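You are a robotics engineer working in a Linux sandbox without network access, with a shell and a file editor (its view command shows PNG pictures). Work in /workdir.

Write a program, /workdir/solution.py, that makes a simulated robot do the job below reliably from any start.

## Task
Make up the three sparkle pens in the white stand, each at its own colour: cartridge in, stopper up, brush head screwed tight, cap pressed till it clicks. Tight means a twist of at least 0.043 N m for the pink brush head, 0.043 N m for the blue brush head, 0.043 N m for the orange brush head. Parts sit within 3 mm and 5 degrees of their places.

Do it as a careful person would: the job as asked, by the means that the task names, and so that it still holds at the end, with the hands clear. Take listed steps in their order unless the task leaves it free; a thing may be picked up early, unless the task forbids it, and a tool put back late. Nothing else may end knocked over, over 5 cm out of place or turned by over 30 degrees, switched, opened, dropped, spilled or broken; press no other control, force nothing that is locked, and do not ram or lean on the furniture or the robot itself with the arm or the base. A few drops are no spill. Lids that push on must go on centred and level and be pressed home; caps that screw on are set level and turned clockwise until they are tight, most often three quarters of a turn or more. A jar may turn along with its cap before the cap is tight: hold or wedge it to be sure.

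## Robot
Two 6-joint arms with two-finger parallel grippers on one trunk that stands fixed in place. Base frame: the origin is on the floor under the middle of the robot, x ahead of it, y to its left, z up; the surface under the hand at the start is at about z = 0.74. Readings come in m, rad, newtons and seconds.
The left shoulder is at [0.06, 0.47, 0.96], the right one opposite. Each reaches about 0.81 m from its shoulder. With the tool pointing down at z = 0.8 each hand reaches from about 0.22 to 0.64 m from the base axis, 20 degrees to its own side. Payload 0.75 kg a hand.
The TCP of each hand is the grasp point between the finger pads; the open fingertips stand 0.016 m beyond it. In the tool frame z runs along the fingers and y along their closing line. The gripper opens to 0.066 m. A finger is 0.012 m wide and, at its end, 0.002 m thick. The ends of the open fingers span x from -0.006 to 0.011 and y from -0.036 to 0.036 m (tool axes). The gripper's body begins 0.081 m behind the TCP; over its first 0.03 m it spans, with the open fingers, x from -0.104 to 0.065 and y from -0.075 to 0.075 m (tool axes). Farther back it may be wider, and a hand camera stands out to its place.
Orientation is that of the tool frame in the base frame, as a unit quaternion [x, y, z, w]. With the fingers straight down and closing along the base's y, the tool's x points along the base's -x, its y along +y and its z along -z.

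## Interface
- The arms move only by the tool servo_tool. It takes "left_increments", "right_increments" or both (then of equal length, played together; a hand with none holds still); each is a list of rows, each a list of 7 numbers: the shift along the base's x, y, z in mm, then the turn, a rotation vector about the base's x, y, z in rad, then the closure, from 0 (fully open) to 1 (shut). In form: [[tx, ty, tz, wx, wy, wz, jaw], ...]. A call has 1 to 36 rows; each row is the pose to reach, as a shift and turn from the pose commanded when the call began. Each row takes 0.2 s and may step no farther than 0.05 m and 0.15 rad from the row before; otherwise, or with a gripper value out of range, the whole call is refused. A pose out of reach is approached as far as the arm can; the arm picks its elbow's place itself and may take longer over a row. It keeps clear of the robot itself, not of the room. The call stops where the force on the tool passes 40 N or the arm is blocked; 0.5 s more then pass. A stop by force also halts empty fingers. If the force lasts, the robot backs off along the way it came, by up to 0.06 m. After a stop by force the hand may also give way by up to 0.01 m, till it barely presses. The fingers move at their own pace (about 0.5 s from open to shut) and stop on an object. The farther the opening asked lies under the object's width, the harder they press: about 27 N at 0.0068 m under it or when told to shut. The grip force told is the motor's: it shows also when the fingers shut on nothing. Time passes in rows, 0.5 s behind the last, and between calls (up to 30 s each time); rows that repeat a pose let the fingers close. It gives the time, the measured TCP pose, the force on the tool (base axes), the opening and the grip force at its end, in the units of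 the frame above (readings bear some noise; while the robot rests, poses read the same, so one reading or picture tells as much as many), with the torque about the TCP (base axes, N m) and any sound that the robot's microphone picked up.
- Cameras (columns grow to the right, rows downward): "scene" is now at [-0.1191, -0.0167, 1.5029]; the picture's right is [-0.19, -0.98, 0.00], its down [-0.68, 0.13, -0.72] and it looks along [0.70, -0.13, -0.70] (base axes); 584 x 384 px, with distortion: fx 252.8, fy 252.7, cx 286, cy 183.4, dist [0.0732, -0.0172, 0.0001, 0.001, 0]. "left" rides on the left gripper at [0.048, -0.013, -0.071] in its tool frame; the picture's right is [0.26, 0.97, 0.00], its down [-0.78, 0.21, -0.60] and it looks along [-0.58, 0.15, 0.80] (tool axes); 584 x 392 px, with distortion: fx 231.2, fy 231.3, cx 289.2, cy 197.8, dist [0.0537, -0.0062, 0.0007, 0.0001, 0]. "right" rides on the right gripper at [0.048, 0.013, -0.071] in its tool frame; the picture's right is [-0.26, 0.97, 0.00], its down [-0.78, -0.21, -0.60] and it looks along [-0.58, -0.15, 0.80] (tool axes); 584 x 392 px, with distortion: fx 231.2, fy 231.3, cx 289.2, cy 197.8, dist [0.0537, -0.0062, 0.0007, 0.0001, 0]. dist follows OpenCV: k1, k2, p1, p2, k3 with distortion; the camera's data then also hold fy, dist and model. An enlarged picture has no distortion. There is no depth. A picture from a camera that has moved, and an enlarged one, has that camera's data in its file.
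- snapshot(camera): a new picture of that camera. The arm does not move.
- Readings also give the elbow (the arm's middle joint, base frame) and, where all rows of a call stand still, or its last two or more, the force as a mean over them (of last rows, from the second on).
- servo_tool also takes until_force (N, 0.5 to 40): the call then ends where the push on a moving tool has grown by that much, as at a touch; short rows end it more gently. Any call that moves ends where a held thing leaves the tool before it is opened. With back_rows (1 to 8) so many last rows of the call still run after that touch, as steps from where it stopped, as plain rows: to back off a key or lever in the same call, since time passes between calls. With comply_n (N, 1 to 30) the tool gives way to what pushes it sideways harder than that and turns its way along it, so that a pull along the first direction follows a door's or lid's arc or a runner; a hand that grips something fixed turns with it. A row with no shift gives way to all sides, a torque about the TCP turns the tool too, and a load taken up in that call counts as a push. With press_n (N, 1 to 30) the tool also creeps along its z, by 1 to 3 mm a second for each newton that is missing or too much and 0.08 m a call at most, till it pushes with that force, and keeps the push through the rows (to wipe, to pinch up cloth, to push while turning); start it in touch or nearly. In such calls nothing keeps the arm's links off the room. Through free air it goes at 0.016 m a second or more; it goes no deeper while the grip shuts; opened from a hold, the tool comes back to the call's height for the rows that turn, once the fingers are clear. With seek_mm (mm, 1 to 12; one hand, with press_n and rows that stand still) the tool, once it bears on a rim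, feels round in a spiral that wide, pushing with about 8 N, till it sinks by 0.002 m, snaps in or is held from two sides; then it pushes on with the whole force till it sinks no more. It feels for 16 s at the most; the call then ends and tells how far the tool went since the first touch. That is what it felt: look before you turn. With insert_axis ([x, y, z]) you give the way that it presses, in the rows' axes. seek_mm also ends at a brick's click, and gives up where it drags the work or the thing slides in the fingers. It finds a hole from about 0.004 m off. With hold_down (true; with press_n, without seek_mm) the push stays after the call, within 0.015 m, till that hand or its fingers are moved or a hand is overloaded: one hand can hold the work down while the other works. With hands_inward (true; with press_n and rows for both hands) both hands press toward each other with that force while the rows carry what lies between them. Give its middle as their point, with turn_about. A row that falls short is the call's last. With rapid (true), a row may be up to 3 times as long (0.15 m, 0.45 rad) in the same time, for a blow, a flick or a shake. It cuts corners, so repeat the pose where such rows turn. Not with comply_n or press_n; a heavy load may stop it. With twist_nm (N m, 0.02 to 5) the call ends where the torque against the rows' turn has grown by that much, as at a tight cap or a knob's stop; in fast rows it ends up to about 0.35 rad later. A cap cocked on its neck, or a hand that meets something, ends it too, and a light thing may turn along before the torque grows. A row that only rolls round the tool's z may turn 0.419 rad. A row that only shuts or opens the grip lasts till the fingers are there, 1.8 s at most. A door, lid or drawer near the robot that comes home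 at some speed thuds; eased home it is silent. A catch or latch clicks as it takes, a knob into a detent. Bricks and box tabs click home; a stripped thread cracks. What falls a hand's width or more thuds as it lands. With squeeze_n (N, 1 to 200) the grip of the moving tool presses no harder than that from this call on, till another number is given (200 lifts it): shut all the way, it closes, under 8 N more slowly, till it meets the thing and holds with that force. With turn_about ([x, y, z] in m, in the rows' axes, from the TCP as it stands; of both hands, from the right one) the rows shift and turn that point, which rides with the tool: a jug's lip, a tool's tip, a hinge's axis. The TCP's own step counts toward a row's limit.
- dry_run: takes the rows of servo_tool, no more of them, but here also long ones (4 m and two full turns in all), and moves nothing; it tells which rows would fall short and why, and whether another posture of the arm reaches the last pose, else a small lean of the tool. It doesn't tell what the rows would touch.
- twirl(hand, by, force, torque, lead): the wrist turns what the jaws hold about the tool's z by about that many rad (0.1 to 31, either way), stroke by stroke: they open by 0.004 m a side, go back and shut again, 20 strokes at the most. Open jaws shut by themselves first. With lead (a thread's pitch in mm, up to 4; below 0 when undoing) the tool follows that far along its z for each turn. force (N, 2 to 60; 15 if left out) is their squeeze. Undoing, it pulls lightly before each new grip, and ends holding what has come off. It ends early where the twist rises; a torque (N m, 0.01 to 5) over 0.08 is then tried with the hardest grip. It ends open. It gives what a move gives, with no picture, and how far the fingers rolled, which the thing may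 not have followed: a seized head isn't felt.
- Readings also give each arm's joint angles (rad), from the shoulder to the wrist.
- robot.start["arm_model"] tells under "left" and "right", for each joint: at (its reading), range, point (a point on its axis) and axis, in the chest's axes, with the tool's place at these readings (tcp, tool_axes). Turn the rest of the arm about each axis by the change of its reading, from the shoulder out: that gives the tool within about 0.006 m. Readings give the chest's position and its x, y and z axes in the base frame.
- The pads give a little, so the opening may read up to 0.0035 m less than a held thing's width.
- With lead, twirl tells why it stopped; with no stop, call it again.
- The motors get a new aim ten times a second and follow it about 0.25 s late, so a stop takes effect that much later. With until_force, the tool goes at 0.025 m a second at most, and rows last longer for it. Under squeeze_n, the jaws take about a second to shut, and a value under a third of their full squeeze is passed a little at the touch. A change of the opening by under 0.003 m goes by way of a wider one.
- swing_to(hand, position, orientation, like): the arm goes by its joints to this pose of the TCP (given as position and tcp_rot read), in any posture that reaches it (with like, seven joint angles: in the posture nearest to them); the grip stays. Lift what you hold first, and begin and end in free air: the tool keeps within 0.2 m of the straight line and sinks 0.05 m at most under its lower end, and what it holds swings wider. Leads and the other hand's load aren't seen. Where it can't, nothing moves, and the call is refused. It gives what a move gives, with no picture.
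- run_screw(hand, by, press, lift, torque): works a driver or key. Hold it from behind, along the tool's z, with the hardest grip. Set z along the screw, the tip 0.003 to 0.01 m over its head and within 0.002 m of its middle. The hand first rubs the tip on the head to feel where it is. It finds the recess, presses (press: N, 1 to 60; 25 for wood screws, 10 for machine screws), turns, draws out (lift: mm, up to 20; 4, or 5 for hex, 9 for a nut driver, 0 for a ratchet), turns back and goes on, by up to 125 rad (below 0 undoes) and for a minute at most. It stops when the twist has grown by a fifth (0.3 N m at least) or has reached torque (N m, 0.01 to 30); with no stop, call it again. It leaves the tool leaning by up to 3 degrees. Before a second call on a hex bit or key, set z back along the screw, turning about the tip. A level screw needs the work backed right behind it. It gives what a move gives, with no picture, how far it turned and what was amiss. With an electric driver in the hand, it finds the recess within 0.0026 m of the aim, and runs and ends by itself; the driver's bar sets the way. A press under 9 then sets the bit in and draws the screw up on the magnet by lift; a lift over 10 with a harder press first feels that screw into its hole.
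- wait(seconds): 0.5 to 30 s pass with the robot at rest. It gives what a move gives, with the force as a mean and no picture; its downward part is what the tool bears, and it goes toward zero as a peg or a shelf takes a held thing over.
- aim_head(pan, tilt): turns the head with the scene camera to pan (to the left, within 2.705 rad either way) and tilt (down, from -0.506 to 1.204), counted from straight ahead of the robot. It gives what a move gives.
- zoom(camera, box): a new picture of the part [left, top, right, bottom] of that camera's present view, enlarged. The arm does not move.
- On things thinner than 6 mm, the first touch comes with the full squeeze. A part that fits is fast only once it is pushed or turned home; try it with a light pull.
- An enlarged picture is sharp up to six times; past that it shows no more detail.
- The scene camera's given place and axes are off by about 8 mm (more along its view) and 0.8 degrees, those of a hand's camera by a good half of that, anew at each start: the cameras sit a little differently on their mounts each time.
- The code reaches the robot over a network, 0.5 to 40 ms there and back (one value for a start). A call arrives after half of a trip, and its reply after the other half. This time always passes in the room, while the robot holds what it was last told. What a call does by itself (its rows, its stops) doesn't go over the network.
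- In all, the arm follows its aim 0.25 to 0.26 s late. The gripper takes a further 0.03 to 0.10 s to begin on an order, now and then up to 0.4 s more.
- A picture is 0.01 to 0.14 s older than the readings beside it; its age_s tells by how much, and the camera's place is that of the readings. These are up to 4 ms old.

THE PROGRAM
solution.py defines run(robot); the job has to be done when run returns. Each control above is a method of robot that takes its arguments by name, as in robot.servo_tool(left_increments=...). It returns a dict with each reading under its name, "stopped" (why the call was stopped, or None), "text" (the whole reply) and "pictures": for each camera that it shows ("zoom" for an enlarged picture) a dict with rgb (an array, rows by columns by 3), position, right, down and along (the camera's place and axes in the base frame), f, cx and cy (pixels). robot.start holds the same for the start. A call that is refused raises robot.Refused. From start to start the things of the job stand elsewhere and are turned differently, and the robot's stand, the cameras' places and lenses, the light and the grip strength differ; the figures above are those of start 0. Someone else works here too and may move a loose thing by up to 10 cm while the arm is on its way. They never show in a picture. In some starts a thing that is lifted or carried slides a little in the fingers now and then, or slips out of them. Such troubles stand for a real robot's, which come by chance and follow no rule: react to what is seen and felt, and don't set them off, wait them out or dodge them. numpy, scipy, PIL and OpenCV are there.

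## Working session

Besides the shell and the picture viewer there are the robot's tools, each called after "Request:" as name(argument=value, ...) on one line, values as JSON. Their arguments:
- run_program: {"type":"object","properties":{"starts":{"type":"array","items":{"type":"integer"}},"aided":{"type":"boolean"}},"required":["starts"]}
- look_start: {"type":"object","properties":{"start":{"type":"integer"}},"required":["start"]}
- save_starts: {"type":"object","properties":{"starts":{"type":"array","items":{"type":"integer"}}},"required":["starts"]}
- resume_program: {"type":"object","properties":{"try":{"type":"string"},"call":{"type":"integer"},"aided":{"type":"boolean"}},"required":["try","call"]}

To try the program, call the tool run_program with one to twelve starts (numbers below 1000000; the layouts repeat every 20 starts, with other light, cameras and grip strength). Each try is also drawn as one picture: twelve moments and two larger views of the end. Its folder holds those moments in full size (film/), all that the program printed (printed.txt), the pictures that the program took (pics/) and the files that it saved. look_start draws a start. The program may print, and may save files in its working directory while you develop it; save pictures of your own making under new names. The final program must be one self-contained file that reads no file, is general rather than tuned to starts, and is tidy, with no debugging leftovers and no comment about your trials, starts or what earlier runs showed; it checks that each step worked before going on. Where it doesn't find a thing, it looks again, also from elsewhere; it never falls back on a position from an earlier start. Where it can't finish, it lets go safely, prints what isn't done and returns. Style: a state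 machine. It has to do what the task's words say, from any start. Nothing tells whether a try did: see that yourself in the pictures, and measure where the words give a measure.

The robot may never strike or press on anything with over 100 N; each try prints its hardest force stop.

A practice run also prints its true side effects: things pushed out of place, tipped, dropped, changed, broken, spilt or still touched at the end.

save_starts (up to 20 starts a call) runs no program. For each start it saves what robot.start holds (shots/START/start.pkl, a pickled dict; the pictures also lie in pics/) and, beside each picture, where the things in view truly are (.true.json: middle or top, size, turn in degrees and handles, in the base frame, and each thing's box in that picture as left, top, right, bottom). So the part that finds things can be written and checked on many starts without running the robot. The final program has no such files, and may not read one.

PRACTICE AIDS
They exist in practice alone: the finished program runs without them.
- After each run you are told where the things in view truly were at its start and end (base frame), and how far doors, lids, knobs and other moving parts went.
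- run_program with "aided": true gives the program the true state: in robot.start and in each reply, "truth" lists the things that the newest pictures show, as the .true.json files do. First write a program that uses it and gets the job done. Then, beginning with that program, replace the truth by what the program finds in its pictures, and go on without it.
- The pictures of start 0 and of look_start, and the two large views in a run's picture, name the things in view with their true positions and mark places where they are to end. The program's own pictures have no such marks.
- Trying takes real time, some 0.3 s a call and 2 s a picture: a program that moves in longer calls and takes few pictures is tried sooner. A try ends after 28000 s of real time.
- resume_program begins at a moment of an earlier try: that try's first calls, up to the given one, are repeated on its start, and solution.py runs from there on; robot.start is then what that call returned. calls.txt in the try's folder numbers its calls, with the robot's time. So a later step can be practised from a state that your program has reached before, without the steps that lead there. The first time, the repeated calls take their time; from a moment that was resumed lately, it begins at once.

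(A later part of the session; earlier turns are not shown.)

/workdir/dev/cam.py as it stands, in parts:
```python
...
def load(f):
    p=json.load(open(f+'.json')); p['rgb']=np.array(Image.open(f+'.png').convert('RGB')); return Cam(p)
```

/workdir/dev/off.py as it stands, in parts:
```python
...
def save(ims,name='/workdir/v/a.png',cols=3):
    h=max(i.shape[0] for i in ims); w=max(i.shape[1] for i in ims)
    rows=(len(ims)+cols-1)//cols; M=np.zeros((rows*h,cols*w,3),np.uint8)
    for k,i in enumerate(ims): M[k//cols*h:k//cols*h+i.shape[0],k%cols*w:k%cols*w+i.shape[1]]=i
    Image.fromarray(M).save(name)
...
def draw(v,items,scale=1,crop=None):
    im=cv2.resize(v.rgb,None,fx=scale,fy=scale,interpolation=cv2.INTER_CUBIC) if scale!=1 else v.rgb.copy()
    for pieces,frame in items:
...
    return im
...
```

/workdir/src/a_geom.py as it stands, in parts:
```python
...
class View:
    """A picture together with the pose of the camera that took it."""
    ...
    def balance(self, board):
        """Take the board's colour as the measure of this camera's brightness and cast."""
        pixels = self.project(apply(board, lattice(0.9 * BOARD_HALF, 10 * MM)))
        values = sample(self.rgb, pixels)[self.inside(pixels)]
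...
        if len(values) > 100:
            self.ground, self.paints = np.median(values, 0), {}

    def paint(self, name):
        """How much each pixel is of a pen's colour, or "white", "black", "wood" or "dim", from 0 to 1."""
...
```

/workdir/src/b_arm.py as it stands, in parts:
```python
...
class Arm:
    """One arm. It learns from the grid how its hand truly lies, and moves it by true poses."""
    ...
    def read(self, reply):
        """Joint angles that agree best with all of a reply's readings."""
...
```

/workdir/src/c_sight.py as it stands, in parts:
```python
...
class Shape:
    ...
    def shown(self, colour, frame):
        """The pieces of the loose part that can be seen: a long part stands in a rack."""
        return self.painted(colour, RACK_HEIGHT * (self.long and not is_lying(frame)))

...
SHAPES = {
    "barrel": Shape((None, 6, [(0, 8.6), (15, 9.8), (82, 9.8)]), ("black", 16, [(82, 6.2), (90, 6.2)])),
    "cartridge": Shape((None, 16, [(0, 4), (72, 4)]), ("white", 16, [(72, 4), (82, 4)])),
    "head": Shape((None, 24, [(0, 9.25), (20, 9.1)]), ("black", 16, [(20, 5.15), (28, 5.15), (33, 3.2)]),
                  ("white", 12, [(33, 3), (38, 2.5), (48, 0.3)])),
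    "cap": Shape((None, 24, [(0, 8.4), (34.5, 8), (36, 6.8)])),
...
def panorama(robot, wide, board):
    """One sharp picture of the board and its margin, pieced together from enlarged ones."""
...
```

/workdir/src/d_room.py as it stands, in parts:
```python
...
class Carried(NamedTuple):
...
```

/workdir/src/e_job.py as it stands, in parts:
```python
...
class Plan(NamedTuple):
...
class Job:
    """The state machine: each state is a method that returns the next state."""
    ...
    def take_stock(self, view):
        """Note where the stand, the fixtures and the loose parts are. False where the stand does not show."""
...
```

```bash
cd /workdir && cat src/a_geom.py
```

```text
from functools import lru_cache
from itertools import product
from typing import NamedTuple

import cv2
import numpy as np
from scipy.ndimage import gaussian_filter1d
from scipy.spatial import ConvexHull
from scipy.spatial.distance import cdist
from scipy.spatial.transform import Rotation

MM = 0.001
UP = np.array([0.0, 0.0, 1.0])
BOARD_Z = 0.752            # the board's face; all heights are reckoned from it
TABLE_Z = BOARD_Z - 12 * MM
BOARD_HALF = np.array([165, 360]) * MM
GRID = 25.4 * MM           # pitch of the grid printed on the board


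class Trouble(Exception):
    """A step did not go as it should."""


# ---------------------------------------------------------------- geometry

def unit(v):
    return v / np.linalg.norm(v, axis=-1, keepdims=True)


def turn(vector):
    return cv2.Rodrigues(np.asarray(vector, float))[0]


def turn_vector(matrix):
    return Rotation.from_matrix(matrix).as_rotvec()


def pose(rotation=np.eye(3), position=(0, 0, 0)):
    u, _, vt = np.linalg.svd(rotation)
    result = np.eye(4)
    result[:3, :3], result[:3, 3] = u @ vt, position
    return result


def inverse(frame):
    return pose(frame[:3, :3].T, -frame[:3, :3].T @ frame[:3, 3])


def apply(frame, points):
    return np.asarray(points, float) @ frame[:3, :3].T + frame[:3, 3]


def shifted(frame, shift):
    return pose(frame[:3, :3], frame[:3, 3] + shift)


def turned_about(frame, vector, point):
    rotation = turn(vector)
    return pose(rotation @ frame[:3, :3], point + rotation @ (frame[:3, 3] - point))


def gap(target, frame):
    """The shift and the turn, in base axes, that lead from frame to target."""
    return np.r_[target[:3, 3] - frame[:3, 3], turn_vector(target[:3, :3] @ frame[:3, :3].T)]


def moved(frame, step):
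    return pose(turn(step[3:]) @ frame[:3, :3], frame[:3, 3] + step[:3])


def upright(position, heading=0.0):
    return pose(turn(UP * np.radians(heading)), position)


def heading_of(vector):
    return np.degrees(np.arctan2(vector[1], vector[0]))


def angle_about(axis, start, end):
    return np.arctan2(axis @ np.cross(start, end), start @ end - (axis @ start) * (axis @ end))


def lattice(half, pitch):
    """Points of a level rectangle round the origin, as an array of rows (x) by columns (y)."""
    x, y = [np.arange(-round(h / pitch), round(h / pitch) + 1) * pitch for h in half]
    return np.stack(np.broadcast_arrays(x[:, None], y[None], 0.0), -1)


def tool_pose(point, heading, tilt, in_tool=(0, 0, 0)):
    """Jaws level, fingers leaning tilt degrees from plumb toward heading, in_tool on point."""
    h, t = np.radians([heading, tilt])
    z = np.array([np.sin(t) * np.cos(h), np.sin(t) * np.sin(h), -np.cos(t)])
    y = np.array([-np.sin(h), np.cos(h), 0.0])
    rotation = np.c_[np.cross(y, z), y, z]
    return pose(rotation, point - rotation @ np.asarray(in_tool, float))


# ---------------------------------------------------------------- cameras

# Each colour's direction in log chroma (red and blue over green), and the level from which it counts as that colour.
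TINTS = {"pink": ((0.8, 0.8), 0.19), "blue": ((-0.6, 0.6), 0.10), "orange": ((0.85, -0.15), 0.24)}


def ramp(values, low, high):
    return np.clip((values - low) / (high - low), 0, 1).astype(np.float32)


class View:
    """A picture together with the pose of the camera that took it."""

    def __init__(self, picture):
        self.rgb = picture["rgb"]
        self.told = pose(np.c_[picture["right"], picture["down"], picture["along"]], picture["position"])
        self.frame = self.told
        self.f = picture["f"]
        self.matrix = np.array([[self.f, 0, picture["cx"]], [0, picture.get("fy", self.f), picture["cy"]], [0, 0, 1]])
        self.dist = np.array(picture.get("dist", np.zeros(5)), float)
        self.ground = np.array([60.0, 60.0, 65.0])
        self.paints = {}

    @property
    def eye(self):
        return self.frame[:3, 3]

    def project(self, points):
        c = (np.asarray(points, float) - self.eye) @ self.frame[:3, :3]
        depth = np.maximum(c[..., 2], 0.3 * np.linalg.norm(c, axis=-1))
        x, y = c[..., 0] / depth, c[..., 1] / depth
        k1, k2, p1, p2 = self.dist[:4]
        r2 = x * x + y * y
        g = 1 + k1 * r2 + k2 * r2 * r2
        bent = np.stack([x * g + 2 * p1 * x * y + p2 * (r2 + 2 * x * x),
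                         y * g + 2 * p2 * x * y + p1 * (r2 + 2 * y * y)], -1)
        return bent * self.matrix.diagonal()[:2] + self.matrix[:2, 2]

    def rays(self, pixels):
        flat = cv2.undistortPoints(np.asarray(pixels, float).reshape(-1, 1, 2), self.matrix, self.dist)[:, 0]
        return unit(np.c_[flat, np.ones(len(flat))] @ self.frame[:3, :3].T)

    def on_level(self, pixels, z):
        rays = self.rays(pixels)
        return self.eye + rays * ((z - self.eye[2]) / np.minimum(rays[:, 2], -1e-3))[:, None]

    def inside(self, pixels, margin=2):
        height, width = self.rgb.shape[:2]
        return ((pixels >= margin) & (pixels <= np.array([width, height]) - 1 - margin)).all(-1)

    def at(self, paint, points):
        return sample(self.paint(paint), self.project(points))

    def balance(self, board):
        """Take the board's colour as the measure of this camera's brightness and cast."""
        pixels = self.project(apply(board, lattice(0.9 * BOARD_HALF, 10 * MM)))
        values = sample(self.rgb, pixels)[self.inside(pixels)]
        values = values[(values.mean(1) > 36) & (values.mean(1) < 125)]
        if len(values) > 100:
            self.ground, self.paints = np.median(values, 0), {}

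    def paint(self, name):
        """How much each pixel is of a pen's colour, or "white", "black", "wood" or "dim", from 0 to 1."""
        if not self.paints:
            light = cv2.GaussianBlur(self.rgb.astype(np.float32), (0, 0), 0.7)
            level = np.log((light + 12) / (self.ground + 12)) + [0, 0, 0.07]
            chroma = level[..., [0, 2]] - level[..., [1]]
            bright, warm = light.mean(2) / self.ground.mean(), chroma @ TINTS["orange"][0]
            grey = ramp(np.linalg.norm(chroma, axis=2), 0.22, 0.12)
            self.paints = {key: ramp(chroma @ way - least, -0.28, 0.28) for key, (way, least) in TINTS.items()}
            self.paints["orange"] *= np.maximum(ramp(chroma[..., 1], 0.0, -0.08), ramp(warm, 0.2, 0.1))
            self.paints.update(white=ramp(bright, 1.0, 2.2) * grey, black=ramp(bright, 1.0, 0.7) * grey,
                               dim=1 - ramp(bright, 0.5, 3.6) * grey,
                               wood=ramp(warm, 0.06, 0.12) * ramp(warm, 0.27, 0.21) * ramp(bright, 1.0, 1.5))
        return self.paints[name]


def sample(image, pixels):
    """The image's values at pixels, an array of any shape that ends in (column, row)."""
    flat = pixels.reshape(-1, 2).astype(np.float32)
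    count = len(flat)
    flat = np.r_[flat, np.zeros((-count % 512, 2), np.float32)].reshape(-1, 512, 2)
    values = cv2.remap(image, flat, None, cv2.INTER_LINEAR, borderMode=cv2.BORDER_REPLICATE)
    return values.reshape((-1,) + image.shape[2:])[:count].reshape(pixels.shape[:-1] + image.shape[2:])


def fine_lines(rgb):
    """Points on thin pale lines that run over an even ground, and the lines' directions there."""
    smooth = cv2.GaussianBlur(np.log(rgb.astype(np.float32).mean(2) + 12), (0, 0), 1.1)
    gy, gx = np.gradient(smooth)
    gxy, gxx = np.gradient(gx)
    gyy = np.gradient(gy, axis=0)
    spread = np.hypot((gxx - gyy) / 2, gxy)
    low, high = (gxx + gyy) / 2 - spread, (gxx + gyy) / 2 + spread
    cos2, sin2 = [cv2.GaussianBlur(a * (low < 0), (0, 0), 2.0) for a in (gxx - gyy, 2 * gxy)]
    angle = np.arctan2(sin2, cos2) / 2 + np.pi / 2
    nx, ny = np.cos(angle), np.sin(angle)
    bend = gxx * nx * nx + 2 * gxy * nx * ny + gyy * ny * ny
    offset = -(gx * nx + gy * ny) / np.minimum(bend, -1e-9)
    window = np.ones((7, 7))
    even = cv2.dilate(smooth, window) - cv2.erode(smooth, window) < 0.55
    keep = even & (bend < -0.004) & (np.abs(offset) < 0.6) & (np.abs(high) < -0.6 * low)
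    keep &= smooth < np.log(0.62 * np.percentile(rgb.mean(2), 99) + 12)
    keep[:3] = keep[-3:] = keep[:, :3] = keep[:, -3:] = False
    rows, columns = np.nonzero(keep)
    return np.c_[columns + (offset * nx)[keep], rows + (offset * ny)[keep]], np.c_[-ny[keep], nx[keep]]


def fit_grid(view, board, rough):
    """The camera's pose that lays the pictured lines on the board's grid, and the fit's weight matrix.

    A rough fit starts from a pose that may be degrees off, and is right but for whole cells.
    None where too little of the grid shows.
    """
    pixels, along = fine_lines(view.rgb)
    if len(pixels) < 200:
        return None
    to_board = board[:3, :3]
    rays = view.rays(pixels) @ to_board
    planes = unit(np.cross(rays, view.rays(pixels + along) @ to_board))
    eye = apply(inverse(board), view.eye)
    spots = eye - rays * (eye[2] / np.minimum(rays[:, 2], -1e-3))[:, None]
    keep = (rays[:, 2] < -0.2) & (np.abs(spots[:, :2]) < BOARD_HALF + (0.03 if rough else 0)).all(1)
    rays, planes, rotation = rays[keep], planes[keep], np.eye(3)
    if len(rays) < 200:
        return None
    for scale in (0.15, 0.1, 0.07, 0.05, 0.04, 0.03, 0.03) if rough else ():
        normals = planes @ rotation.T
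        lines = np.eye(3)[np.abs(normals[:, :2]).argmin(1)]
        error, slope = (normals * lines).sum(1), np.cross(normals, lines)
        weighted = slope.T / (1 + (error / scale) ** 2) ** 2
        rotation = turn(-np.linalg.solve(weighted @ slope + 0.3 * np.eye(3), weighted @ error)) @ rotation
    normals = np.abs(planes @ rotation.T)[:, :2]
    keep = normals.min(1) < 0.12
    rays, across = rays[keep], normals[keep].argmax(1)
    index = np.arange(len(rays))
    if len(rays) < 200 or min(across.sum(), (1 - across).sum()) < 40:
        return None
    if rough:
        few, rises, best = index[::len(index) // 700 + 1], np.arange(-30, 31) * MM, (0,)
        for lean in np.radians(np.mgrid[-2:2.1:0.5, -2:2.1:0.5].reshape(2, -1).T):
            trial = turn([*lean, 0]) @ rotation
            leaned = rays[few] @ trial.T
            reach = -leaned[np.arange(len(few)), across[few]] / leaned[:, 2]
            phase = np.exp(2j * np.pi / GRID * (eye[across[few]] + reach * (eye[2] + rises[:, None])))
            sums = np.stack([phase[:, across[few] == k].sum(1) for k in (0, 1)], 1)
            k = np.abs(sums).sum(1).argmax()
            if np.abs(sums[k]).sum() > best[0]:
                best = np.abs(sums[k]).sum(), trial, np.r_[-np.angle(sums[k]) * GRID / (2 * np.pi), rises[k]]
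        rotation, eye = best[1], eye + best[2]
    lines = np.eye(3)[1 - across]
    for scale in np.array([6, 4, 3, 2, 1.5, 1, 0.7, 0.5, 0.5, 0.5]):
        seen = rays @ rotation.T
        spots = eye - seen * (eye[2] / seen[:, 2])[:, None]
        to_line = np.tile([0, 0, -eye[2]], (len(index), 1))
        to_line[index, across] = np.round(spots[index, across] / GRID) * GRID - eye[across]
        normals = np.cross(lines, to_line)
        distance = np.linalg.norm(normals, axis=1, keepdims=True)
        error = (normals / distance * seen).sum(1) * view.f
        slope = np.c_[np.cross(lines, seen), np.cross(seen, normals)] / distance * view.f
        weighted = slope.T / (1 + (error / scale) ** 2) ** 2
        weight = weighted @ slope
        step = -np.linalg.solve(weight + np.diag([1e3] * 3 + [10] * 3), weighted @ error)
        eye, rotation = eye + step[:3], turn(step[3:]) @ rotation
    good = np.abs(error) < 0.8
    if good.mean() < 0.5 or min(good[across == 0].sum(), good[across == 1].sum()) < 40:
        return None
    eye[:2] -= np.round((eye - apply(inverse(board), view.eye))[:2] / GRID) * GRID
    axes = np.kron(np.eye(2), to_board)
    return pose(to_board @ rotation @ to_board.T @ view.frame[:3, :3], apply(board, eye)), axes @ weight @ axes.T
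```

```bash
cd /workdir && cat src/b_arm.py src/d_room.py; cat dev/log.py; cat dev/off.py
```

```text
# ---------------------------------------------------------------- the arms

JOINTS = [0, 1, 3, 4, 5, 6]                                      # the readings that belong to real joints
SLACK = np.array([4.5, 9.5, 5.0, 2.0, 2.0, 4.5]) * 1e-3          # the lag that friction surely gives each joint, rad
OPENING = 66 * MM


class Arm:
    """One arm. It learns from the grid how its hand truly lies, and moves it by true poses."""

    # Spread of the unknowns: joint zeros, the arm's foot, the camera's shift and turn on its mount.
    PRIOR = np.r_[np.radians([1.5, 1, 1, 3, 3, 5]), [15 * MM] * 3, [4 * MM] * 3, np.radians([0.4] * 3)]

    def __init__(self, robot, side):
        self.robot, self.side = robot, side
        model, chest = robot.start["arm_model"][side], np.array(robot.start["chest position"])
        self.axes = unit(np.array(model["axis"])[JOINTS])
        self.points = np.array(model["point"])[JOINTS] + chest
        self.zero = np.array(model["at"])[JOINTS]
        self.limits = np.array(model["range"])[JOINTS]
        self.home = pose(np.array(model["tool_axes"]).T, model["tcp"] + chest)
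        self.mount = inverse(self.home) @ View(robot.start["pictures"][side]).told
        self.errors, self.sightings = np.zeros(15), []
        self.load = np.zeros(6)
        self.jaw, self.carried = 0.0, None
        self.sign = 1 if side == "left" else -1
        self.read(robot.start)

    # kinematics

    def forward(self, q):
        """The tool's pose as the motors tell it, and its Jacobian."""
        rotation, shift, axes, points = np.eye(3), np.zeros(3), [], []
        for axis, point, angle in zip(self.axes, self.points, q - self.zero):
            axes.append(rotation @ axis)
            points.append(rotation @ point + shift)
            rotation = rotation @ turn(axis * angle)
            shift = points[-1] - rotation @ point
        frame = np.r_[np.c_[rotation, shift], [[0, 0, 0, 1]]] @ self.home
        return frame, np.r_[np.cross(axes, frame[:3, 3] - np.array(points)).T, np.array(axes).T]

    def solve(self, target, q):
        """The joint angles near q that the motors would tell as target."""
        for _ in range(30):
            frame, jacobian = self.forward(q)
            error = gap(target, frame)
            if np.abs(error).max() < 1e-5:
                break
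            step = np.linalg.solve(jacobian.T @ jacobian + 1e-6 * np.eye(6), jacobian.T @ error)
            q = q + step * min(1, 0.4 / np.abs(step).max())
        return q

    def posture(self, target):
        """The joint angles for a true pose, elbow up and wrist bent. None where it is not well within reach."""
        motion = shifted(target, -self.errors[6:9]) @ inverse(self.home)
        shoulder, elbow, wrist = self.points[[1, 2, 4]]
        upper, fore, reach = elbow - shoulder, wrist - elbow, apply(motion, wrist) - shoulder
        cosine = (reach @ reach - upper @ upper - fore @ fore) / (2 * np.linalg.norm(upper) * np.linalg.norm(fore))
        if not -0.8 < cosine < 0.95:
            return None
        a, d = self.axes, np.zeros(6)
        d[0] = angle_about(a[0], upper + fore, reach)
        d[2] = np.arccos(cosine) - angle_about(a[2], upper, fore)
        d[1] = angle_about(a[1], upper + turn(a[2] * d[2]) @ fore, turn(-a[0] * d[0]) @ reach)
        rest = (turn(a[0] * d[0]) @ turn(a[1] * d[1]) @ turn(a[2] * d[2])).T @ motion[:3, :3]
        d[4] = np.arccos(np.clip(a[3] @ rest @ a[5], -1, 1)) - angle_about(a[4], a[3], a[5])
        d[3] = angle_about(a[3], turn(a[4] * d[4]) @ a[5], rest @ a[5])
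        d[5] = angle_about(a[5], a[4], (turn(a[3] * d[3]) @ turn(a[4] * d[4])).T @ rest @ a[4])
        q = (self.zero + d - self.errors[:6] + np.pi) % (2 * np.pi) - np.pi
        inside = (q > self.limits[:, 0] + 0.12) & (q < self.limits[:, 1] - 0.12)
        return q if inside.all() and q[4] > 0.3 else None

    def true_tool(self, q, errors=None):
        errors = self.errors if errors is None else errors
        return shifted(self.forward(q + errors[:6])[0], errors[6:9])

    def true_mount(self, errors=None):
        return moved(self.mount, (self.errors if errors is None else errors)[9:])

    def joints_for(self, target, q):
        return self.solve(shifted(target, -self.errors[6:9]), q + self.errors[:6]) - self.errors[:6]

    @property
    def tool(self):
        return self.true_tool(self.q)

    def calibrate(self, q, camera, weight):
        """Take in one sighting of the hand camera's true pose."""
        blur = np.diag([(0.2 * MM) ** 2] * 3 + [1e-3 ** 2] * 3)
        root = np.linalg.cholesky(np.linalg.inv(np.linalg.inv(weight + np.eye(6)) + blur)).T
        self.sightings.append((q, camera, root))
        used = self.sightings[:6] + self.sightings[6:][-14:]

        def misfit(errors):
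            mount = self.true_mount(errors)
            return np.array([root @ gap(seen, self.true_tool(q, errors) @ mount) for q, seen, root in used])

        for _ in range(3 if len(used) < 6 else 1):
            base = misfit(self.errors)
            slope = np.stack([(misfit(self.errors + 1e-5 * e) - base) / 1e-5 for e in np.eye(15)], -1)
            trust = 1 / (1 + (base ** 2).mean(1) / 9) if len(used) > 5 else np.ones(len(used))
            normal = np.einsum("n,nki,nkj->ij", trust, slope, slope) + np.diag(self.PRIOR ** -2.0)
            pull = np.einsum("n,nki,nk->i", trust, slope, base) + self.errors / self.PRIOR ** 2
            self.errors = self.errors - np.linalg.solve(normal, pull)

    def glance(self, board):
        """A picture from the hand's camera, posed by the joints alone."""
        view = View(self.robot.snapshot(camera=self.side)["pictures"][self.side])
        q = self.solve(view.told @ inverse(self.mount), self.q)
        self.load, self.q = self.load + self.q - q, q
        view.frame = self.tool @ self.true_mount()
        view.balance(board)
        return view

    def look(self, board, points=None):
        """A picture posed with the help of the grid; an enlarged one round the points where some are given."""
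        wide = self.glance(board)
        fit = fit_grid(wide, board, False)
        if fit and np.linalg.norm(fit[0][:3, 3] - wide.eye) < 6 * MM:
            self.calibrate(self.q, *fit)
            reckoned, weight = self.tool @ self.true_mount(), fit[1] / 4
            firmness = np.diag(np.repeat([0.7 * MM, 3e-3], 3) ** -2.0)
            wide.frame = moved(reckoned, np.linalg.solve(weight + firmness, weight @ gap(fit[0], reckoned)))
        if points is None:
            return wide
        pixels, limit = wide.project(points), np.array(wide.rgb.shape[1::-1])
        size = limit * np.clip((np.ptp(pixels, axis=0) / limit).max(), 0.17, 0.9)
        corner = np.clip((pixels.min(0) + pixels.max(0) - size) / 2, 0, limit - size)
        box = [int(value) for value in (*corner, *(corner + size))]
        close = View(self.robot.zoom(camera=self.side, box=box)["pictures"]["zoom"])
        close.frame, close.ground = wide.frame @ inverse(wide.told) @ close.told, wide.ground
        return close

    # readings and motion

    def read(self, reply):
        """Joint angles that agree best with all of a reply's readings."""
        side = self.side
        q = np.array(reply[side + "_joint angles"])[JOINTS]
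        frame, jacobian = self.forward(q)
        told = pose(Rotation.from_quat(reply[side + "_tcp_rot"]).as_matrix(), reply[side + "_position"])
        sharpness = 1 / np.array([6e-5] * 3 + [8e-4] * 3)
        slope = jacobian * sharpness[:, None]
        self.q = q + np.linalg.solve(slope.T @ slope + np.eye(6) / 6e-4 ** 2, slope.T @ (gap(told, frame) * sharpness))
        self.width = reply[side + "_grip_width"]
        self.reply = reply

    def send(self, steps, **options):
        """Play rows of shift and turn, and keep track of how far each joint's friction is taken up."""
        before = self.q
        frame = self.forward(before)[0]
        rows = [[*map(float, step[:3] / MM), *map(float, step[3:]), float(self.jaw)] for step in steps]
        self.read(self.robot.servo_tool(**{self.side + "_increments": rows}, **options))
        asked = self.solve(moved(frame, steps[-1]), self.q) - before
        made = self.q - before
        self.load = np.clip(self.load + asked - made, -1.2 * SLACK, 1.2 * SLACK)
        slid = (np.abs(made) > 2.5e-3) & (made * asked > 0)
        self.load[slid] = (np.sign(made) * 1.2 * SLACK)[slid]
        if self.carried and self.width < self.carried.shape.radius:
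            self.carried = None
            raise Trouble("the part is not in the fingers")
        if self.reply["stopped"]:
            self.load = np.zeros(6)
            raise Trouble(f"the {self.side} arm was stopped: {self.reply['stopped']}")
        return self.reply

    def travel(self, targets, pace=35 * MM):
        """Go through the true poses by straight lines, leading each joint by its friction."""
        q, lead, way = self.q, self.load, []
        for start, target in zip([self.tool] + targets, targets):
            leg = gap(target, start)
            count = int(max(np.linalg.norm(leg[:3]) / pace, np.linalg.norm(leg[3:]) / 0.1)) + 1
            for k in range(1, count + 1):
                last, q = q, self.joints_for(moved(start, leg * k / count), q)
                lead = np.clip(lead + 2 * (q - last), -SLACK, SLACK)
                way.append(self.forward(q + lead - self.load)[0])
        way.append(way[-1])
        origin = self.forward(self.q)[0]
        for first in range(0, len(way), 34):
            batch = way[first:first + 34]
            self.send([gap(frame, origin) for frame in batch])
            origin = batch[-1]

    def nudge(self, shift, in_tool, spin=np.zeros(3), pace=4 * MM, **options):
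        """Shift a point of the tool a little, asking for as much more as friction will swallow."""
        frame, jacobian = self.forward(self.q)
        to_point = jacobian[:3] + np.cross(jacobian[3:].T, frame[:3, :3] @ in_tool).T
        to_joints = np.linalg.inv(jacobian)
        load = np.clip(self.load, -SLACK, SLACK) + to_joints[:, 3:] @ spin
        ask = np.array(shift, float)
        for _ in range(60):
            pushed = load + to_joints[:, :3] @ ask
            miss = shift - to_point @ (pushed - np.clip(pushed, -SLACK, SLACK))
            ask += 0.7 * miss * (np.linalg.norm(miss) > 0.15 * MM)
        count = int(max(np.linalg.norm(shift) / pace, np.linalg.norm(spin) / 0.04)) + 1
        rows = [np.r_[ask + shift * (k / count - 1), spin * k / count] for k in range(1, count + 1)]
        return self.send(rows, **options)

    def miss(self, target, in_tool):
        return apply(target, in_tool) - apply(self.tool, in_tool)

    def settle(self, target, in_tool, within=0.5 * MM, height=1.5 * MM, angle=0.014, tries=12):
        """Bring a point of the tool to where it lies in the target pose."""
        for k in range(tries):
            miss, spin = self.miss(target, in_tool), gap(target, self.tool)[3:]
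            level = np.linalg.norm(spin) < angle or k > tries / 2
            if level and np.linalg.norm(miss[:2]) < within and abs(miss[2]) < height:
                return True
            if 0 < miss[2] < height:
                miss[2] = 0
            self.nudge(0.85 * miss, in_tool, spin * (not level))
        return False

    def lower(self, target, in_tool, step=3 * MM, give=7 * MM, steer=0.7):
        """Sink to the target in steps, keeping plumb over it. False where something bears the tool first."""
        unanswered = 0
        while unanswered < give:
            miss = self.miss(target, in_tool)
            if miss[2] > -0.6 * MM:
                return True
            sink = np.clip(-miss[2], 1.0 * MM, step)
            self.nudge(np.r_[steer * miss[:2], -sink], in_tool)
            unanswered = max(0, unanswered + sink - 2 * (self.miss(target, in_tool)[2] - miss[2]))
        self.send([np.r_[UP * unanswered / 2, 0, 0, 0]])
        return False

    def set_jaws(self, width, **options):
        self.jaw = float(np.clip(1 - width / OPENING, 0, 1))
        self.send([np.zeros(6)] * 2, **options)


# ---------------------------------------------------------------- keeping clear

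DECK_EDGE, DECK_Z = 0.195, 0.84        # the robot's own deck
# The hand as another hand must see it: balls in the tool's frame.
HAND_BALLS = np.array([(5, 0, -5, 42), (5, 0, -45, 58), (5, 48, -85, 48), (5, -48, -85, 48), (-65, 0, -105, 52),
                       (35, 0, -90, 45), (0, 0, -150, 55), (0, 0, -200, 55)]) * MM


@lru_cache(maxsize=None)
def hand_blocks(opening):
    """Half the hand (y > 0) at that opening in mm, as convex blocks: their corners and their faces."""
    finger = [(x, opening / 2 + y, z) for z, xs, ys in ((17, (-1, 10.5), (0, 2)), (-40, (-24, 38), (0, 17.5)),
                                                        (-60, (-24, 38), (0, 22))) for x in xs for y in ys]
    boxes = [((-25, 37), (-1, 75), (-110, -58)), ((0, 65), (-1, 30), (-111, -70)),
             ((-104, 0), (-1, 35), (-135, -81)), ((-45, 45), (-1, 45), (-230, -110))]
    blocks = [np.array(corners, float) * MM for corners in [finger] + [list(product(*box)) for box in boxes]]
    corners = np.concatenate(blocks)
    return np.r_[corners, corners * [1, -1, 1]], [np.unique(ConvexHull(b).equations.round(6), axis=0) for b in blocks]


class Carried(NamedTuple):
    shape: Shape
    held: np.ndarray            # the part's pose in the tool's frame


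class Surroundings:
    """What one hand has to keep clear of: the floor and a cloud of balls."""

    def __init__(self, board, balls):
        self.board, self.balls = board, balls

    def above_floor(self, points):
        return points[:, 2] - np.where(points[:, 0] < DECK_EDGE, DECK_Z, floor_under(self.board, points))

    def clearance(self, tool, opening, carried=None):
        corners, blocks = hand_blocks(round(opening / MM))
        least = (self.above_floor(apply(tool, corners)) + 10 * MM * (corners[:, 2] > 0)).min()
        balls = self.balls[np.linalg.norm(self.balls[:, :3] - tool[:3, 3] + 0.08 * tool[:3, 2], axis=1) < 0.23]
        local = (balls[:, :3] - tool[:3, 3]) @ tool[:3, :3]
        local[:, 1] = np.abs(local[:, 1])
        for faces in blocks:
            least = ((local @ faces[:, :3].T + faces[:, 3]).max(1) - balls[:, 3]).min(initial=least)
        if carried:
            part = carried.shape.balls(tool @ carried.held)
            least = min(least, (self.above_floor(part[:, :3]) - part[:, 3]).min())
            least = (cdist(part[:, :3], balls[:, :3]) - part[:, 3:] - balls[:, 3]).min(initial=least)
        return least

    def merit(self, arm, tools, opening, enough=14 * MM):
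        """How well the arm takes all these poses: clear of things, not stretched, its wrist little twisted."""
        postures = [arm.posture(tool) for tool in tools]
        if any(q is None for q in postures):
            return -np.inf
        clear = min(self.clearance(tool, opening) for tool in tools)
        if clear < enough / 10:
            return -np.inf
        strain = max(5 * ramp(q[2], 1.0, 0.5) ** 2 + 4 * ramp(q[4], 0.6, 0.3) + abs(q[3]) + 0.5 * abs(q[5])
                     for q in postures)
        return 15 * np.sqrt(min(clear / enough, 1)) - strain

    def in_sight(self, eye, point):
        line = point + np.linspace(25 * MM / np.linalg.norm(eye - point), 0.8, 20)[:, None] * (eye - point)
        return (cdist(line, self.balls[:, :3]) - self.balls[:, 3]).min() > 8 * MM

    def route(self, arm, target):
        """Poses that lead the hand and what it carries to the target, as low as is safe."""
        opening = max(arm.width, (1 - arm.jaw) * OPENING)

        def clearance(tools):
            return min(self.clearance(tool, opening, arm.carried) for tool in tools)

        def raised(tool, lift):
            inward = unit((arm.points[1] - tool[:3, 3]) * [1, 1, 0])
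            plumb = arm.posture(shifted(tool, lift * UP))
            return arm.posture(shifted(tool, lift * (UP + 0.6 * inward))) if plumb is None else plumb

        needed, best = min(25 * MM, clearance([arm.tool, target]) - 1 * MM), (2 * MM, None)
        for up, down in sorted(product((0, 0.04, 0.08, 0.13, 0.19), repeat=2), key=sum):
            stops = [arm.q, raised(arm.tool, up) if up else arm.q, raised(target, down), arm.posture(target)]
            if any(q is None for q in stops):
                continue
            tools = [arm.true_tool(q) for a, b in zip(stops, stops[1:])
                     for q in np.linspace(a, b, int(np.ceil(np.abs(b - a).max() / 0.06)) + 1)[1:]] + [target]
            clear = clearance(tools)
            if clear >= needed:
                return tools
            best = max(best, (clear, tools), key=lambda option: option[0])
        if best[1] is None:
            raise Trouble(f"the {arm.side} hand has no clear way")
        return best[1]


def camera_on(arm, point, heading, elevation, distance):
    """The tool's pose that has its camera see the point clear of the fingers, looking toward heading."""
    way = tool_pose(point, heading, 90 - elevation)[:3, 2]
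    return tool_pose(point - distance * way, heading, 72 - elevation, arm.mount[:3, 3])


def best_of(options):
    """The (merit, ...) with the highest merit; None where none is feasible."""
    best = max(options, key=lambda option: option[0], default=(-np.inf,))
    return best if np.isfinite(best[0]) else None


# ================= dev harness (not part of the final program)
import pickle,time,traceback
np.set_printoptions(suppress=True,precision=1,linewidth=200)
LOG=open('log.txt','w'); SHOTS=[]; JOB=[None]; T0=time.time(); TRUTH=[]
def log(*a): print(*a,file=LOG,flush=True)
def clock(): return max(a.reply['clock'] for a in JOB[0].arms)
def brief(f): return f"{(f[:3,3]/MM).round(1)} ax{np.degrees(f[:2,2]).round(1)} h{heading_of(f[:3,0] if not is_lying(f) else f[:3,2]):.1f}"
_fit=fit_outline
def fit_outline(views,pieces,frame,spread,pivot=None):
    r=_fit(views,pieces,frame,spread,pivot)
    import sys; who=sys._getframe(1).f_code.co_name
    for v in views:
        if not hasattr(v,'no'):
            v.no=len(SHOTS); d={k:x for k,x in v.__dict__.items() if k!='paints'}; d['rgb']=cv2.imencode('.png',v.rgb)[1]; SHOTS.append(d)
    FITS.append(dict(who=who,views=[v.no for v in views],pieces=pieces,frame=frame,spread=spread,pivot=pivot,fit=tuple(r),part=JOB[0].part))
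    log(f'   fit#{len(FITS)-1} {who} {brief(r.frame)} d{((r.frame-frame)[:3,3]/MM).round(1)} share {r.share:.2f} len {r.support/MM:.0f}')
    return r
FITS=[]
def _wrap(cls,name,after):
    f=getattr(cls,name)
    def g(self,*a,**k):
        n=CALLS[0]; r=f(self,*a,**k); after(self,r,CALLS[0]-n,*a,**k); return r
    setattr(cls,name,g)
CALLS=[0]
def _sent(self,r,n,steps,**k):
    extra=[l for l in r['text'].split('\n') if not l.startswith(('left','right','chest','head pan','clock'))]
    if extra: log('   !!',self.side,extra)
    if VERB: log('      ',self.side[0],len(steps),(steps[-1][:3]/MM).round(1),(self.tool[:3,3]/MM).round(1),r[self.side+'_force'],r[self.side+'_torque'],self.width)
VERB=False
_wrap(Arm,'send',_sent)
_wrap(Arm,'settle',lambda s,r,n,t,p,**k: log(f'   settle {r} n{n} miss{(s.miss(t,p)/MM).round(1)} rot{np.degrees(gap(t,s.tool)[3:]).round(1)}'))
_wrap(Arm,'lower',lambda s,r,n,t,p,**k: log(f'   lower {r} n{n} miss{(s.miss(t,p)/MM).round(1)} F{s.reply[s.side+"_force"]}'))
_wrap(Arm,'set_jaws',lambda s,r,n,w,**k: w==0 and log(f'   shut {s.width/MM:.1f} {s.reply[s.side+"_finger_force"]}N'))
def tl(t): return f"h{heading_of(np.cross(t[:3,1],UP)):.0f} t{np.degrees(np.arccos(-t[2,2]))*np.sign(np.cross(t[:3,1],UP)@t[:3,2]):.0f}"
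_wrap(Job,'plan_strokes',lambda s,r,n,c: log('   strokes',r[0].side,tl(r[1][0]),tl(r[1][-1])))
_wrap(Job,'watch',lambda s,r,n,w,t,p: log('   watch',len(r),tl(r[-1].tool),f'{np.linalg.norm(apply(r[-1].tool,r[-1].mount[:3,3])-p):.2f}'))
_wrap(Job,'take_stock',lambda s,r,n,v: log('   stock',r,brief(s.stand) if r else '',' '.join(f"{c[0]}{k[:3]}({f[0,3]/MM:.0f},{f[1,3]/MM:.0f}{'L%.0f'%heading_of(f[:3,2]) if is_lying(f) else ''})" for (c,k),f in s.loose.items()),len(s.fixtures)))
class Proxy:
    def __init__(s,r): s.r=r; s.Refused=r.Refused; s.start=r.start
    def __getattr__(s,n):
        f=getattr(s.r,n)
        def g(**k):
            CALLS[0]+=1; r=f(**k)
            if n=='servo_tool' and len(k.get('left_increments',k.get('right_increments')))==3 and STATE[0]=='screw':
                sd='left' if 'left_increments' in k else 'right'; log('   torque',r[sd+'_torque'],r[sd+'_force'],r[sd+'_grip_width'])
            if r.get('truth'): TRUTH[:]=r['truth']
            return r
        return g
STATE=['']
def _state(name):
    f=getattr(Job,name)
    def g(self):
        STATE[0]=name
        rb=self.robot; self.robot=None
        for a in self.arms: a.robot=None
        st=dict(self.__dict__,arms=[dict(a.__dict__,carried=a.carried and a.carried.held) for a in self.arms],plan=self.plan and tuple(self.plan._replace(arm=self.plan.arm.side)))
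        CHECKS[CALLS[0]+BASE[0]]=pickle.dumps((name,st)); self.robot=rb
        for a in self.arms: a.robot=rb
        log(f'[{CALLS[0]+BASE[0]} t={clock():.0f} r={time.time()-T0:.0f}] {name} {self.part}')
        try: r=f(self)
        except Exception as e: log('   EXC',repr(e)); raise
        if name=='choose_grasp': p=self.plan; log(f'   plan {p.merit:.1f} {p.arm.side} {tl(p.grasp)} -> {tl(p.goal@inverse(self.loose[self.part])@p.grasp)} aside={p.aside}')
        if name=='calibrate': [log('   cal',len(a.sightings),np.degrees(a.errors[:6]),a.errors[6:12]/MM) for a in self.arms]
        if STOP and STOP(self,name): return None
        return r
    setattr(Job,name,g)
CHECKS={}; BASE=[0]; STOP=None; RESUME=None
for _n in 'clear_view find_board calibrate survey search examine choose_grasp approach pick put_aside align insert press screw inspect recover'.split(): _state(_n)
def run(robot):
    robot=Proxy(robot)
    if RESUME:
        name,st=pickle.loads(pickle.load(open(f'/workdir/runs/{RESUME[0]}/checks.pkl','rb'))[RESUME[1]]); BASE[0]=RESUME[1]
        job=Job.__new__(Job); job.__dict__.update(st); job.robot=robot; arms=[]
        for d in st['arms']:
            a=Arm.__new__(Arm); a.__dict__.update(d); a.robot=robot; a.carried=None if d['carried'] is None else Carried(SHAPES[job.part[1]],d['carried']); arms.append(a)
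        job.arms=arms
        if job.plan: job.plan=Plan(*job.plan); job.plan=job.plan._replace(arm=arms[job.plan.arm=='right'])
        first=getattr(job,name); job.clear_view=first
    else: job=Job(robot)
    JOB[0]=job
    try: job.run()
    finally:
        pickle.dump((SHOTS,FITS),open('fits.pkl','wb')); pickle.dump(CHECKS,open('checks.pkl','wb')); log('end',clock(),time.time()-T0)
import pickle,sys,os
sys.path.insert(0,'/workdir')
import glob
exec(open('/workdir/src/a_geom.py').read())
np.set_printoptions(suppress=True,precision=2,linewidth=200)
from PIL import Image
def shots(run):
    S=pickle.load(open(glob.glob(f'/workdir/runs/{run:03d}_*/shots.pkl')[0] if isinstance(run,int) else run,'rb'))
    for s in S:
        v=View.__new__(View); v.ground=np.array([60.,60,65]); v.__dict__.update(s['view']); v.paints={}; s['v']=v
    return S
def rectify(v,centre,ex,ey,half,res):
    "picture on the plane through centre with axes ex (right), ey (up)"
    nx,ny=int(half[0]/res),int(half[1]/res)
    gx,gy=np.meshgrid(np.arange(-nx,nx+1)*res,-np.arange(-ny,ny+1)*res)
    P=centre+gx[...,None]*ex+gy[...,None]*ey
    im=sample(v.rgb,v.project(P)).copy()
    return im,(nx,ny)
def ruled(v,centre,ex,ey,half,res,step=2*MM):
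    im,(nx,ny)=rectify(v,centre,ex,ey,half,res); ov=im.copy()
    for k in range(-60,61):
        c=(255,255,0) if k%5==0 else (0,255,255)
        x=int(round(nx+k*step/res)); y=int(round(ny-k*step/res))
        if 0<=x<im.shape[1]: ov[:,x]=c
        if 0<=y<im.shape[0]: ov[y,:]=c
    im=(0.75*im+0.25*ov).astype(np.uint8); cv2.circle(im,(nx,ny),3,(255,0,0),-1)
    return im
def side(v,centre,half,res):
    d=centre-v.eye; d[2]=0; d=unit(d); return ruled(v,centre,np.cross(d,UP),UP,half,res)
def top(v,centre,half,res): return ruled(v,centre,np.array([0,-1.,0]),np.array([1.,0,0]),half,res)
def save(ims,name='/workdir/v/a.png',cols=3):
    h=max(i.shape[0] for i in ims); w=max(i.shape[1] for i in ims)
    rows=(len(ims)+cols-1)//cols; M=np.zeros((rows*h,cols*w,3),np.uint8)
    for k,i in enumerate(ims): M[k//cols*h:k//cols*h+i.shape[0],k%cols*w:k%cols*w+i.shape[1]]=i
    Image.fromarray(M).save(name)
exec(open('/workdir/src/b_arm.py').read())
class Fake:
    def __init__(s,n): s.start=pickle.load(open(f'/workdir/shots/{n%20}/start.pkl','rb'))
import json
def truth(n):
    T={}
    for f in glob.glob(f'/workdir/shots/{n%20}/**/*.true.json',recursive=True):
        J=json.load(open(f)); J=J if isinstance(J,list) else J.get('things',J)
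        for t in J:
            if 'centre' in t: T[t['name']]=t
    return T

exec(open('/workdir/src/c_sight.py').read())
def draw(v,items,scale=1,crop=None):
    im=cv2.resize(v.rgb,None,fx=scale,fy=scale,interpolation=cv2.INTER_CUBIC) if scale!=1 else v.rgb.copy()
    for pieces,frame in items:
        for p,_,o in outlines(v,pieces,frame): cv2.polylines(im,[np.round(((o+0.5)*scale-0.5)*8).astype(np.int32)],True,(0,255,0),1,cv2.LINE_AA,3)
    return im
def board_of(n):
    c=np.array(truth(n)['pink pen barrel']['centre'])+[-0.07,-0.21,0]; c[2]=BOARD_Z; return upright(c)
def name_of(c,k): return c+' '+dict(barrel='pen barrel',cartridge='ink cartridge',head='brush head',cap='brush cap')[k]
exec(open('/workdir/src/d_room.py').read())
```

```bash
cd /workdir && ls runs/024_start0 runs/024_start0/pics | head -60; head -30 runs/024_start0/calls.txt; cat runs/024_start0/pics/002*.json | head -40
```

```text
runs/024_start0:
calls.txt
checks.pkl
film
film.png
fits.pkl
log.txt
pics
printed.txt
solution.py

runs/024_start0/pics:
000_left.json
000_left.png
000_right.json
000_right.png
000_scene.json
000_scene.png
008_scene.json
008_scene.png
009_zoom.json
009_zoom.png
010_zoom.json
010_zoom.png
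011_zoom.json
011_zoom.png
012_zoom.json
012_zoom.png
013_zoom.json
013_zoom.png
014_zoom.json
014_zoom.png
015_zoom.json
015_zoom.png
016_zoom.json
016_zoom.png
020_left.json
020_left.png
023_left.json
023_left.png
027_left.json
027_left.png
030_left.json
030_left.png
034_left.json
034_left.png
039_right.json
039_right.png
043_right.json
043_right.png
047_right.json
047_right.png
050_right.json
050_right.png
054_right.json
054_right.png
059_scene.json
059_scene.png
060_zoom.json
060_zoom.png
1 1.0 s servo_tool
2 4.3 s servo_tool
3 5.2 s servo_tool
4 9.4 s servo_tool
5 10.6 s aim_head
6 10.6 s snapshot
7 10.8 s zoom
8 10.8 s zoom
9 10.9 s zoom
10 10.9 s zoom
11 10.9 s zoom
12 11.0 s zoom
13 11.0 s zoom
14 11.1 s zoom
15 16.9 s servo_tool
16 17.6 s servo_tool
17 17.7 s snapshot
18 20.2 s servo_tool
19 20.9 s servo_tool
20 21.0 s snapshot
21 25.2 s servo_tool
22 25.9 s servo_tool
23 26.0 s snapshot
24 29.4 s servo_tool
25 30.2 s servo_tool
26 30.2 s snapshot
27 32.7 s servo_tool
28 33.5 s servo_tool
29 33.5 s snapshot
30 39.0 s servo_toolcat: 'runs/024_start0/pics/002*.json': No such file or directory
```

```bash
cd /workdir && cat runs/024_start0/pics/060_zoom.json; echo; cat runs/024_start0/pics/059_scene.json; echo; cat > dev/off2.py <<'EOF'
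exec(open('/workdir/dev/off.py').read())
exec(open('/workdir/src/e_job.py').read())
def pic(path):
    J=json.load(open(path[:-4]+'.json')); J['rgb']=np.array(Image.open(path).convert('RGB')); return J
class Replay:
    def __init__(s,run,first):
        s.files=sorted(glob.glob(f'/workdir/runs/{run}/pics/*.png')); s.k=[i for i,f in enumerate(s.files) if int(os.path.basename(f)[:-4].split('_')[0])>=first][0]
    def nxt(s):
        f=s.files[s.k]; s.k+=1; return pic(f)
    def snapshot(s,camera): return dict(pictures={camera:s.nxt()})
    def zoom(s,camera,box): return dict(pictures=dict(zoom=s.nxt()))
def job_at(run,call):
    name,st=pickle.loads(pickle.load(open(f'/workdir/runs/{run}/checks.pkl','rb'))[call])
    job=Job.__new__(Job); job.__dict__.update(st); arms=[]
    for d in st['arms']:
        a=Arm.__new__(Arm); a.__dict__.update(d); a.carried=None if d['carried'] is None else Carried(SHAPES[job.part[1]],d['carried']); arms.append(a)
    job.arms=arms
    if job.plan: job.plan=Plan(*job.plan); job.plan=job.plan._replace(arm=arms[job.plan.arm=='right'])
    return job
def fits(run):
    S,F=pickle.load(open(f'/workdir/runs/{run}/fits.pkl','rb')); V=[]
    for d in S:
        v=View.__new__(View); v.__dict__.update(d); v.rgb=cv2.imdecode(d['rgb'],1); v.paints={}; V.append(v)
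    return V,F
EOF
cat > dev/t1.py <<'EOF'
exec(open('/workdir/dev/off2.py').read())
job=job_at('024_start0',46); r=Replay('024_start0',59)
view=panorama(r,View(r.snapshot('scene')['pictures']['scene']),job.board)
view.frame=job.scene_fix@view.told; view.balance(job.board)
job.take_stock(view)
im=draw(view,[(SHAPES[k].shown(c,f),f) for (c,k),f in job.loose.items()])
print(im.shape, view.ground)
o=(view.paint('orange')*255).astype(np.uint8)
save([im,np.dstack([o]*3)],cols=1)
EOF
python3 dev/t1.py
```

```text
{"position": [-0.122, 0.0001, 1.496], "right": [0.0009, -1.0, 0.0], "down": [-0.7515, -0.0007, -0.6598], "along": [0.6598, 0.0006, -0.7515], "f": 1344.6, "cx": 1012.8, "cy": 176.1, "age_s": 0.022}
{"position": [-0.122, 0.0001, 1.496], "right": [0.0009, -1.0, 0.0], "down": [-0.7515, -0.0007, -0.6598], "along": [0.6598, 0.0006, -0.7515], "f": 252.8, "cx": 286.0, "cy": 183.4, "fy": 252.7, "dist": [0.0732, -0.0172, 0.0001, 0.001, 0], "model": "radial", "age_s": 0.048}
(702, 1763, 3) [75. 77. 86.]
```

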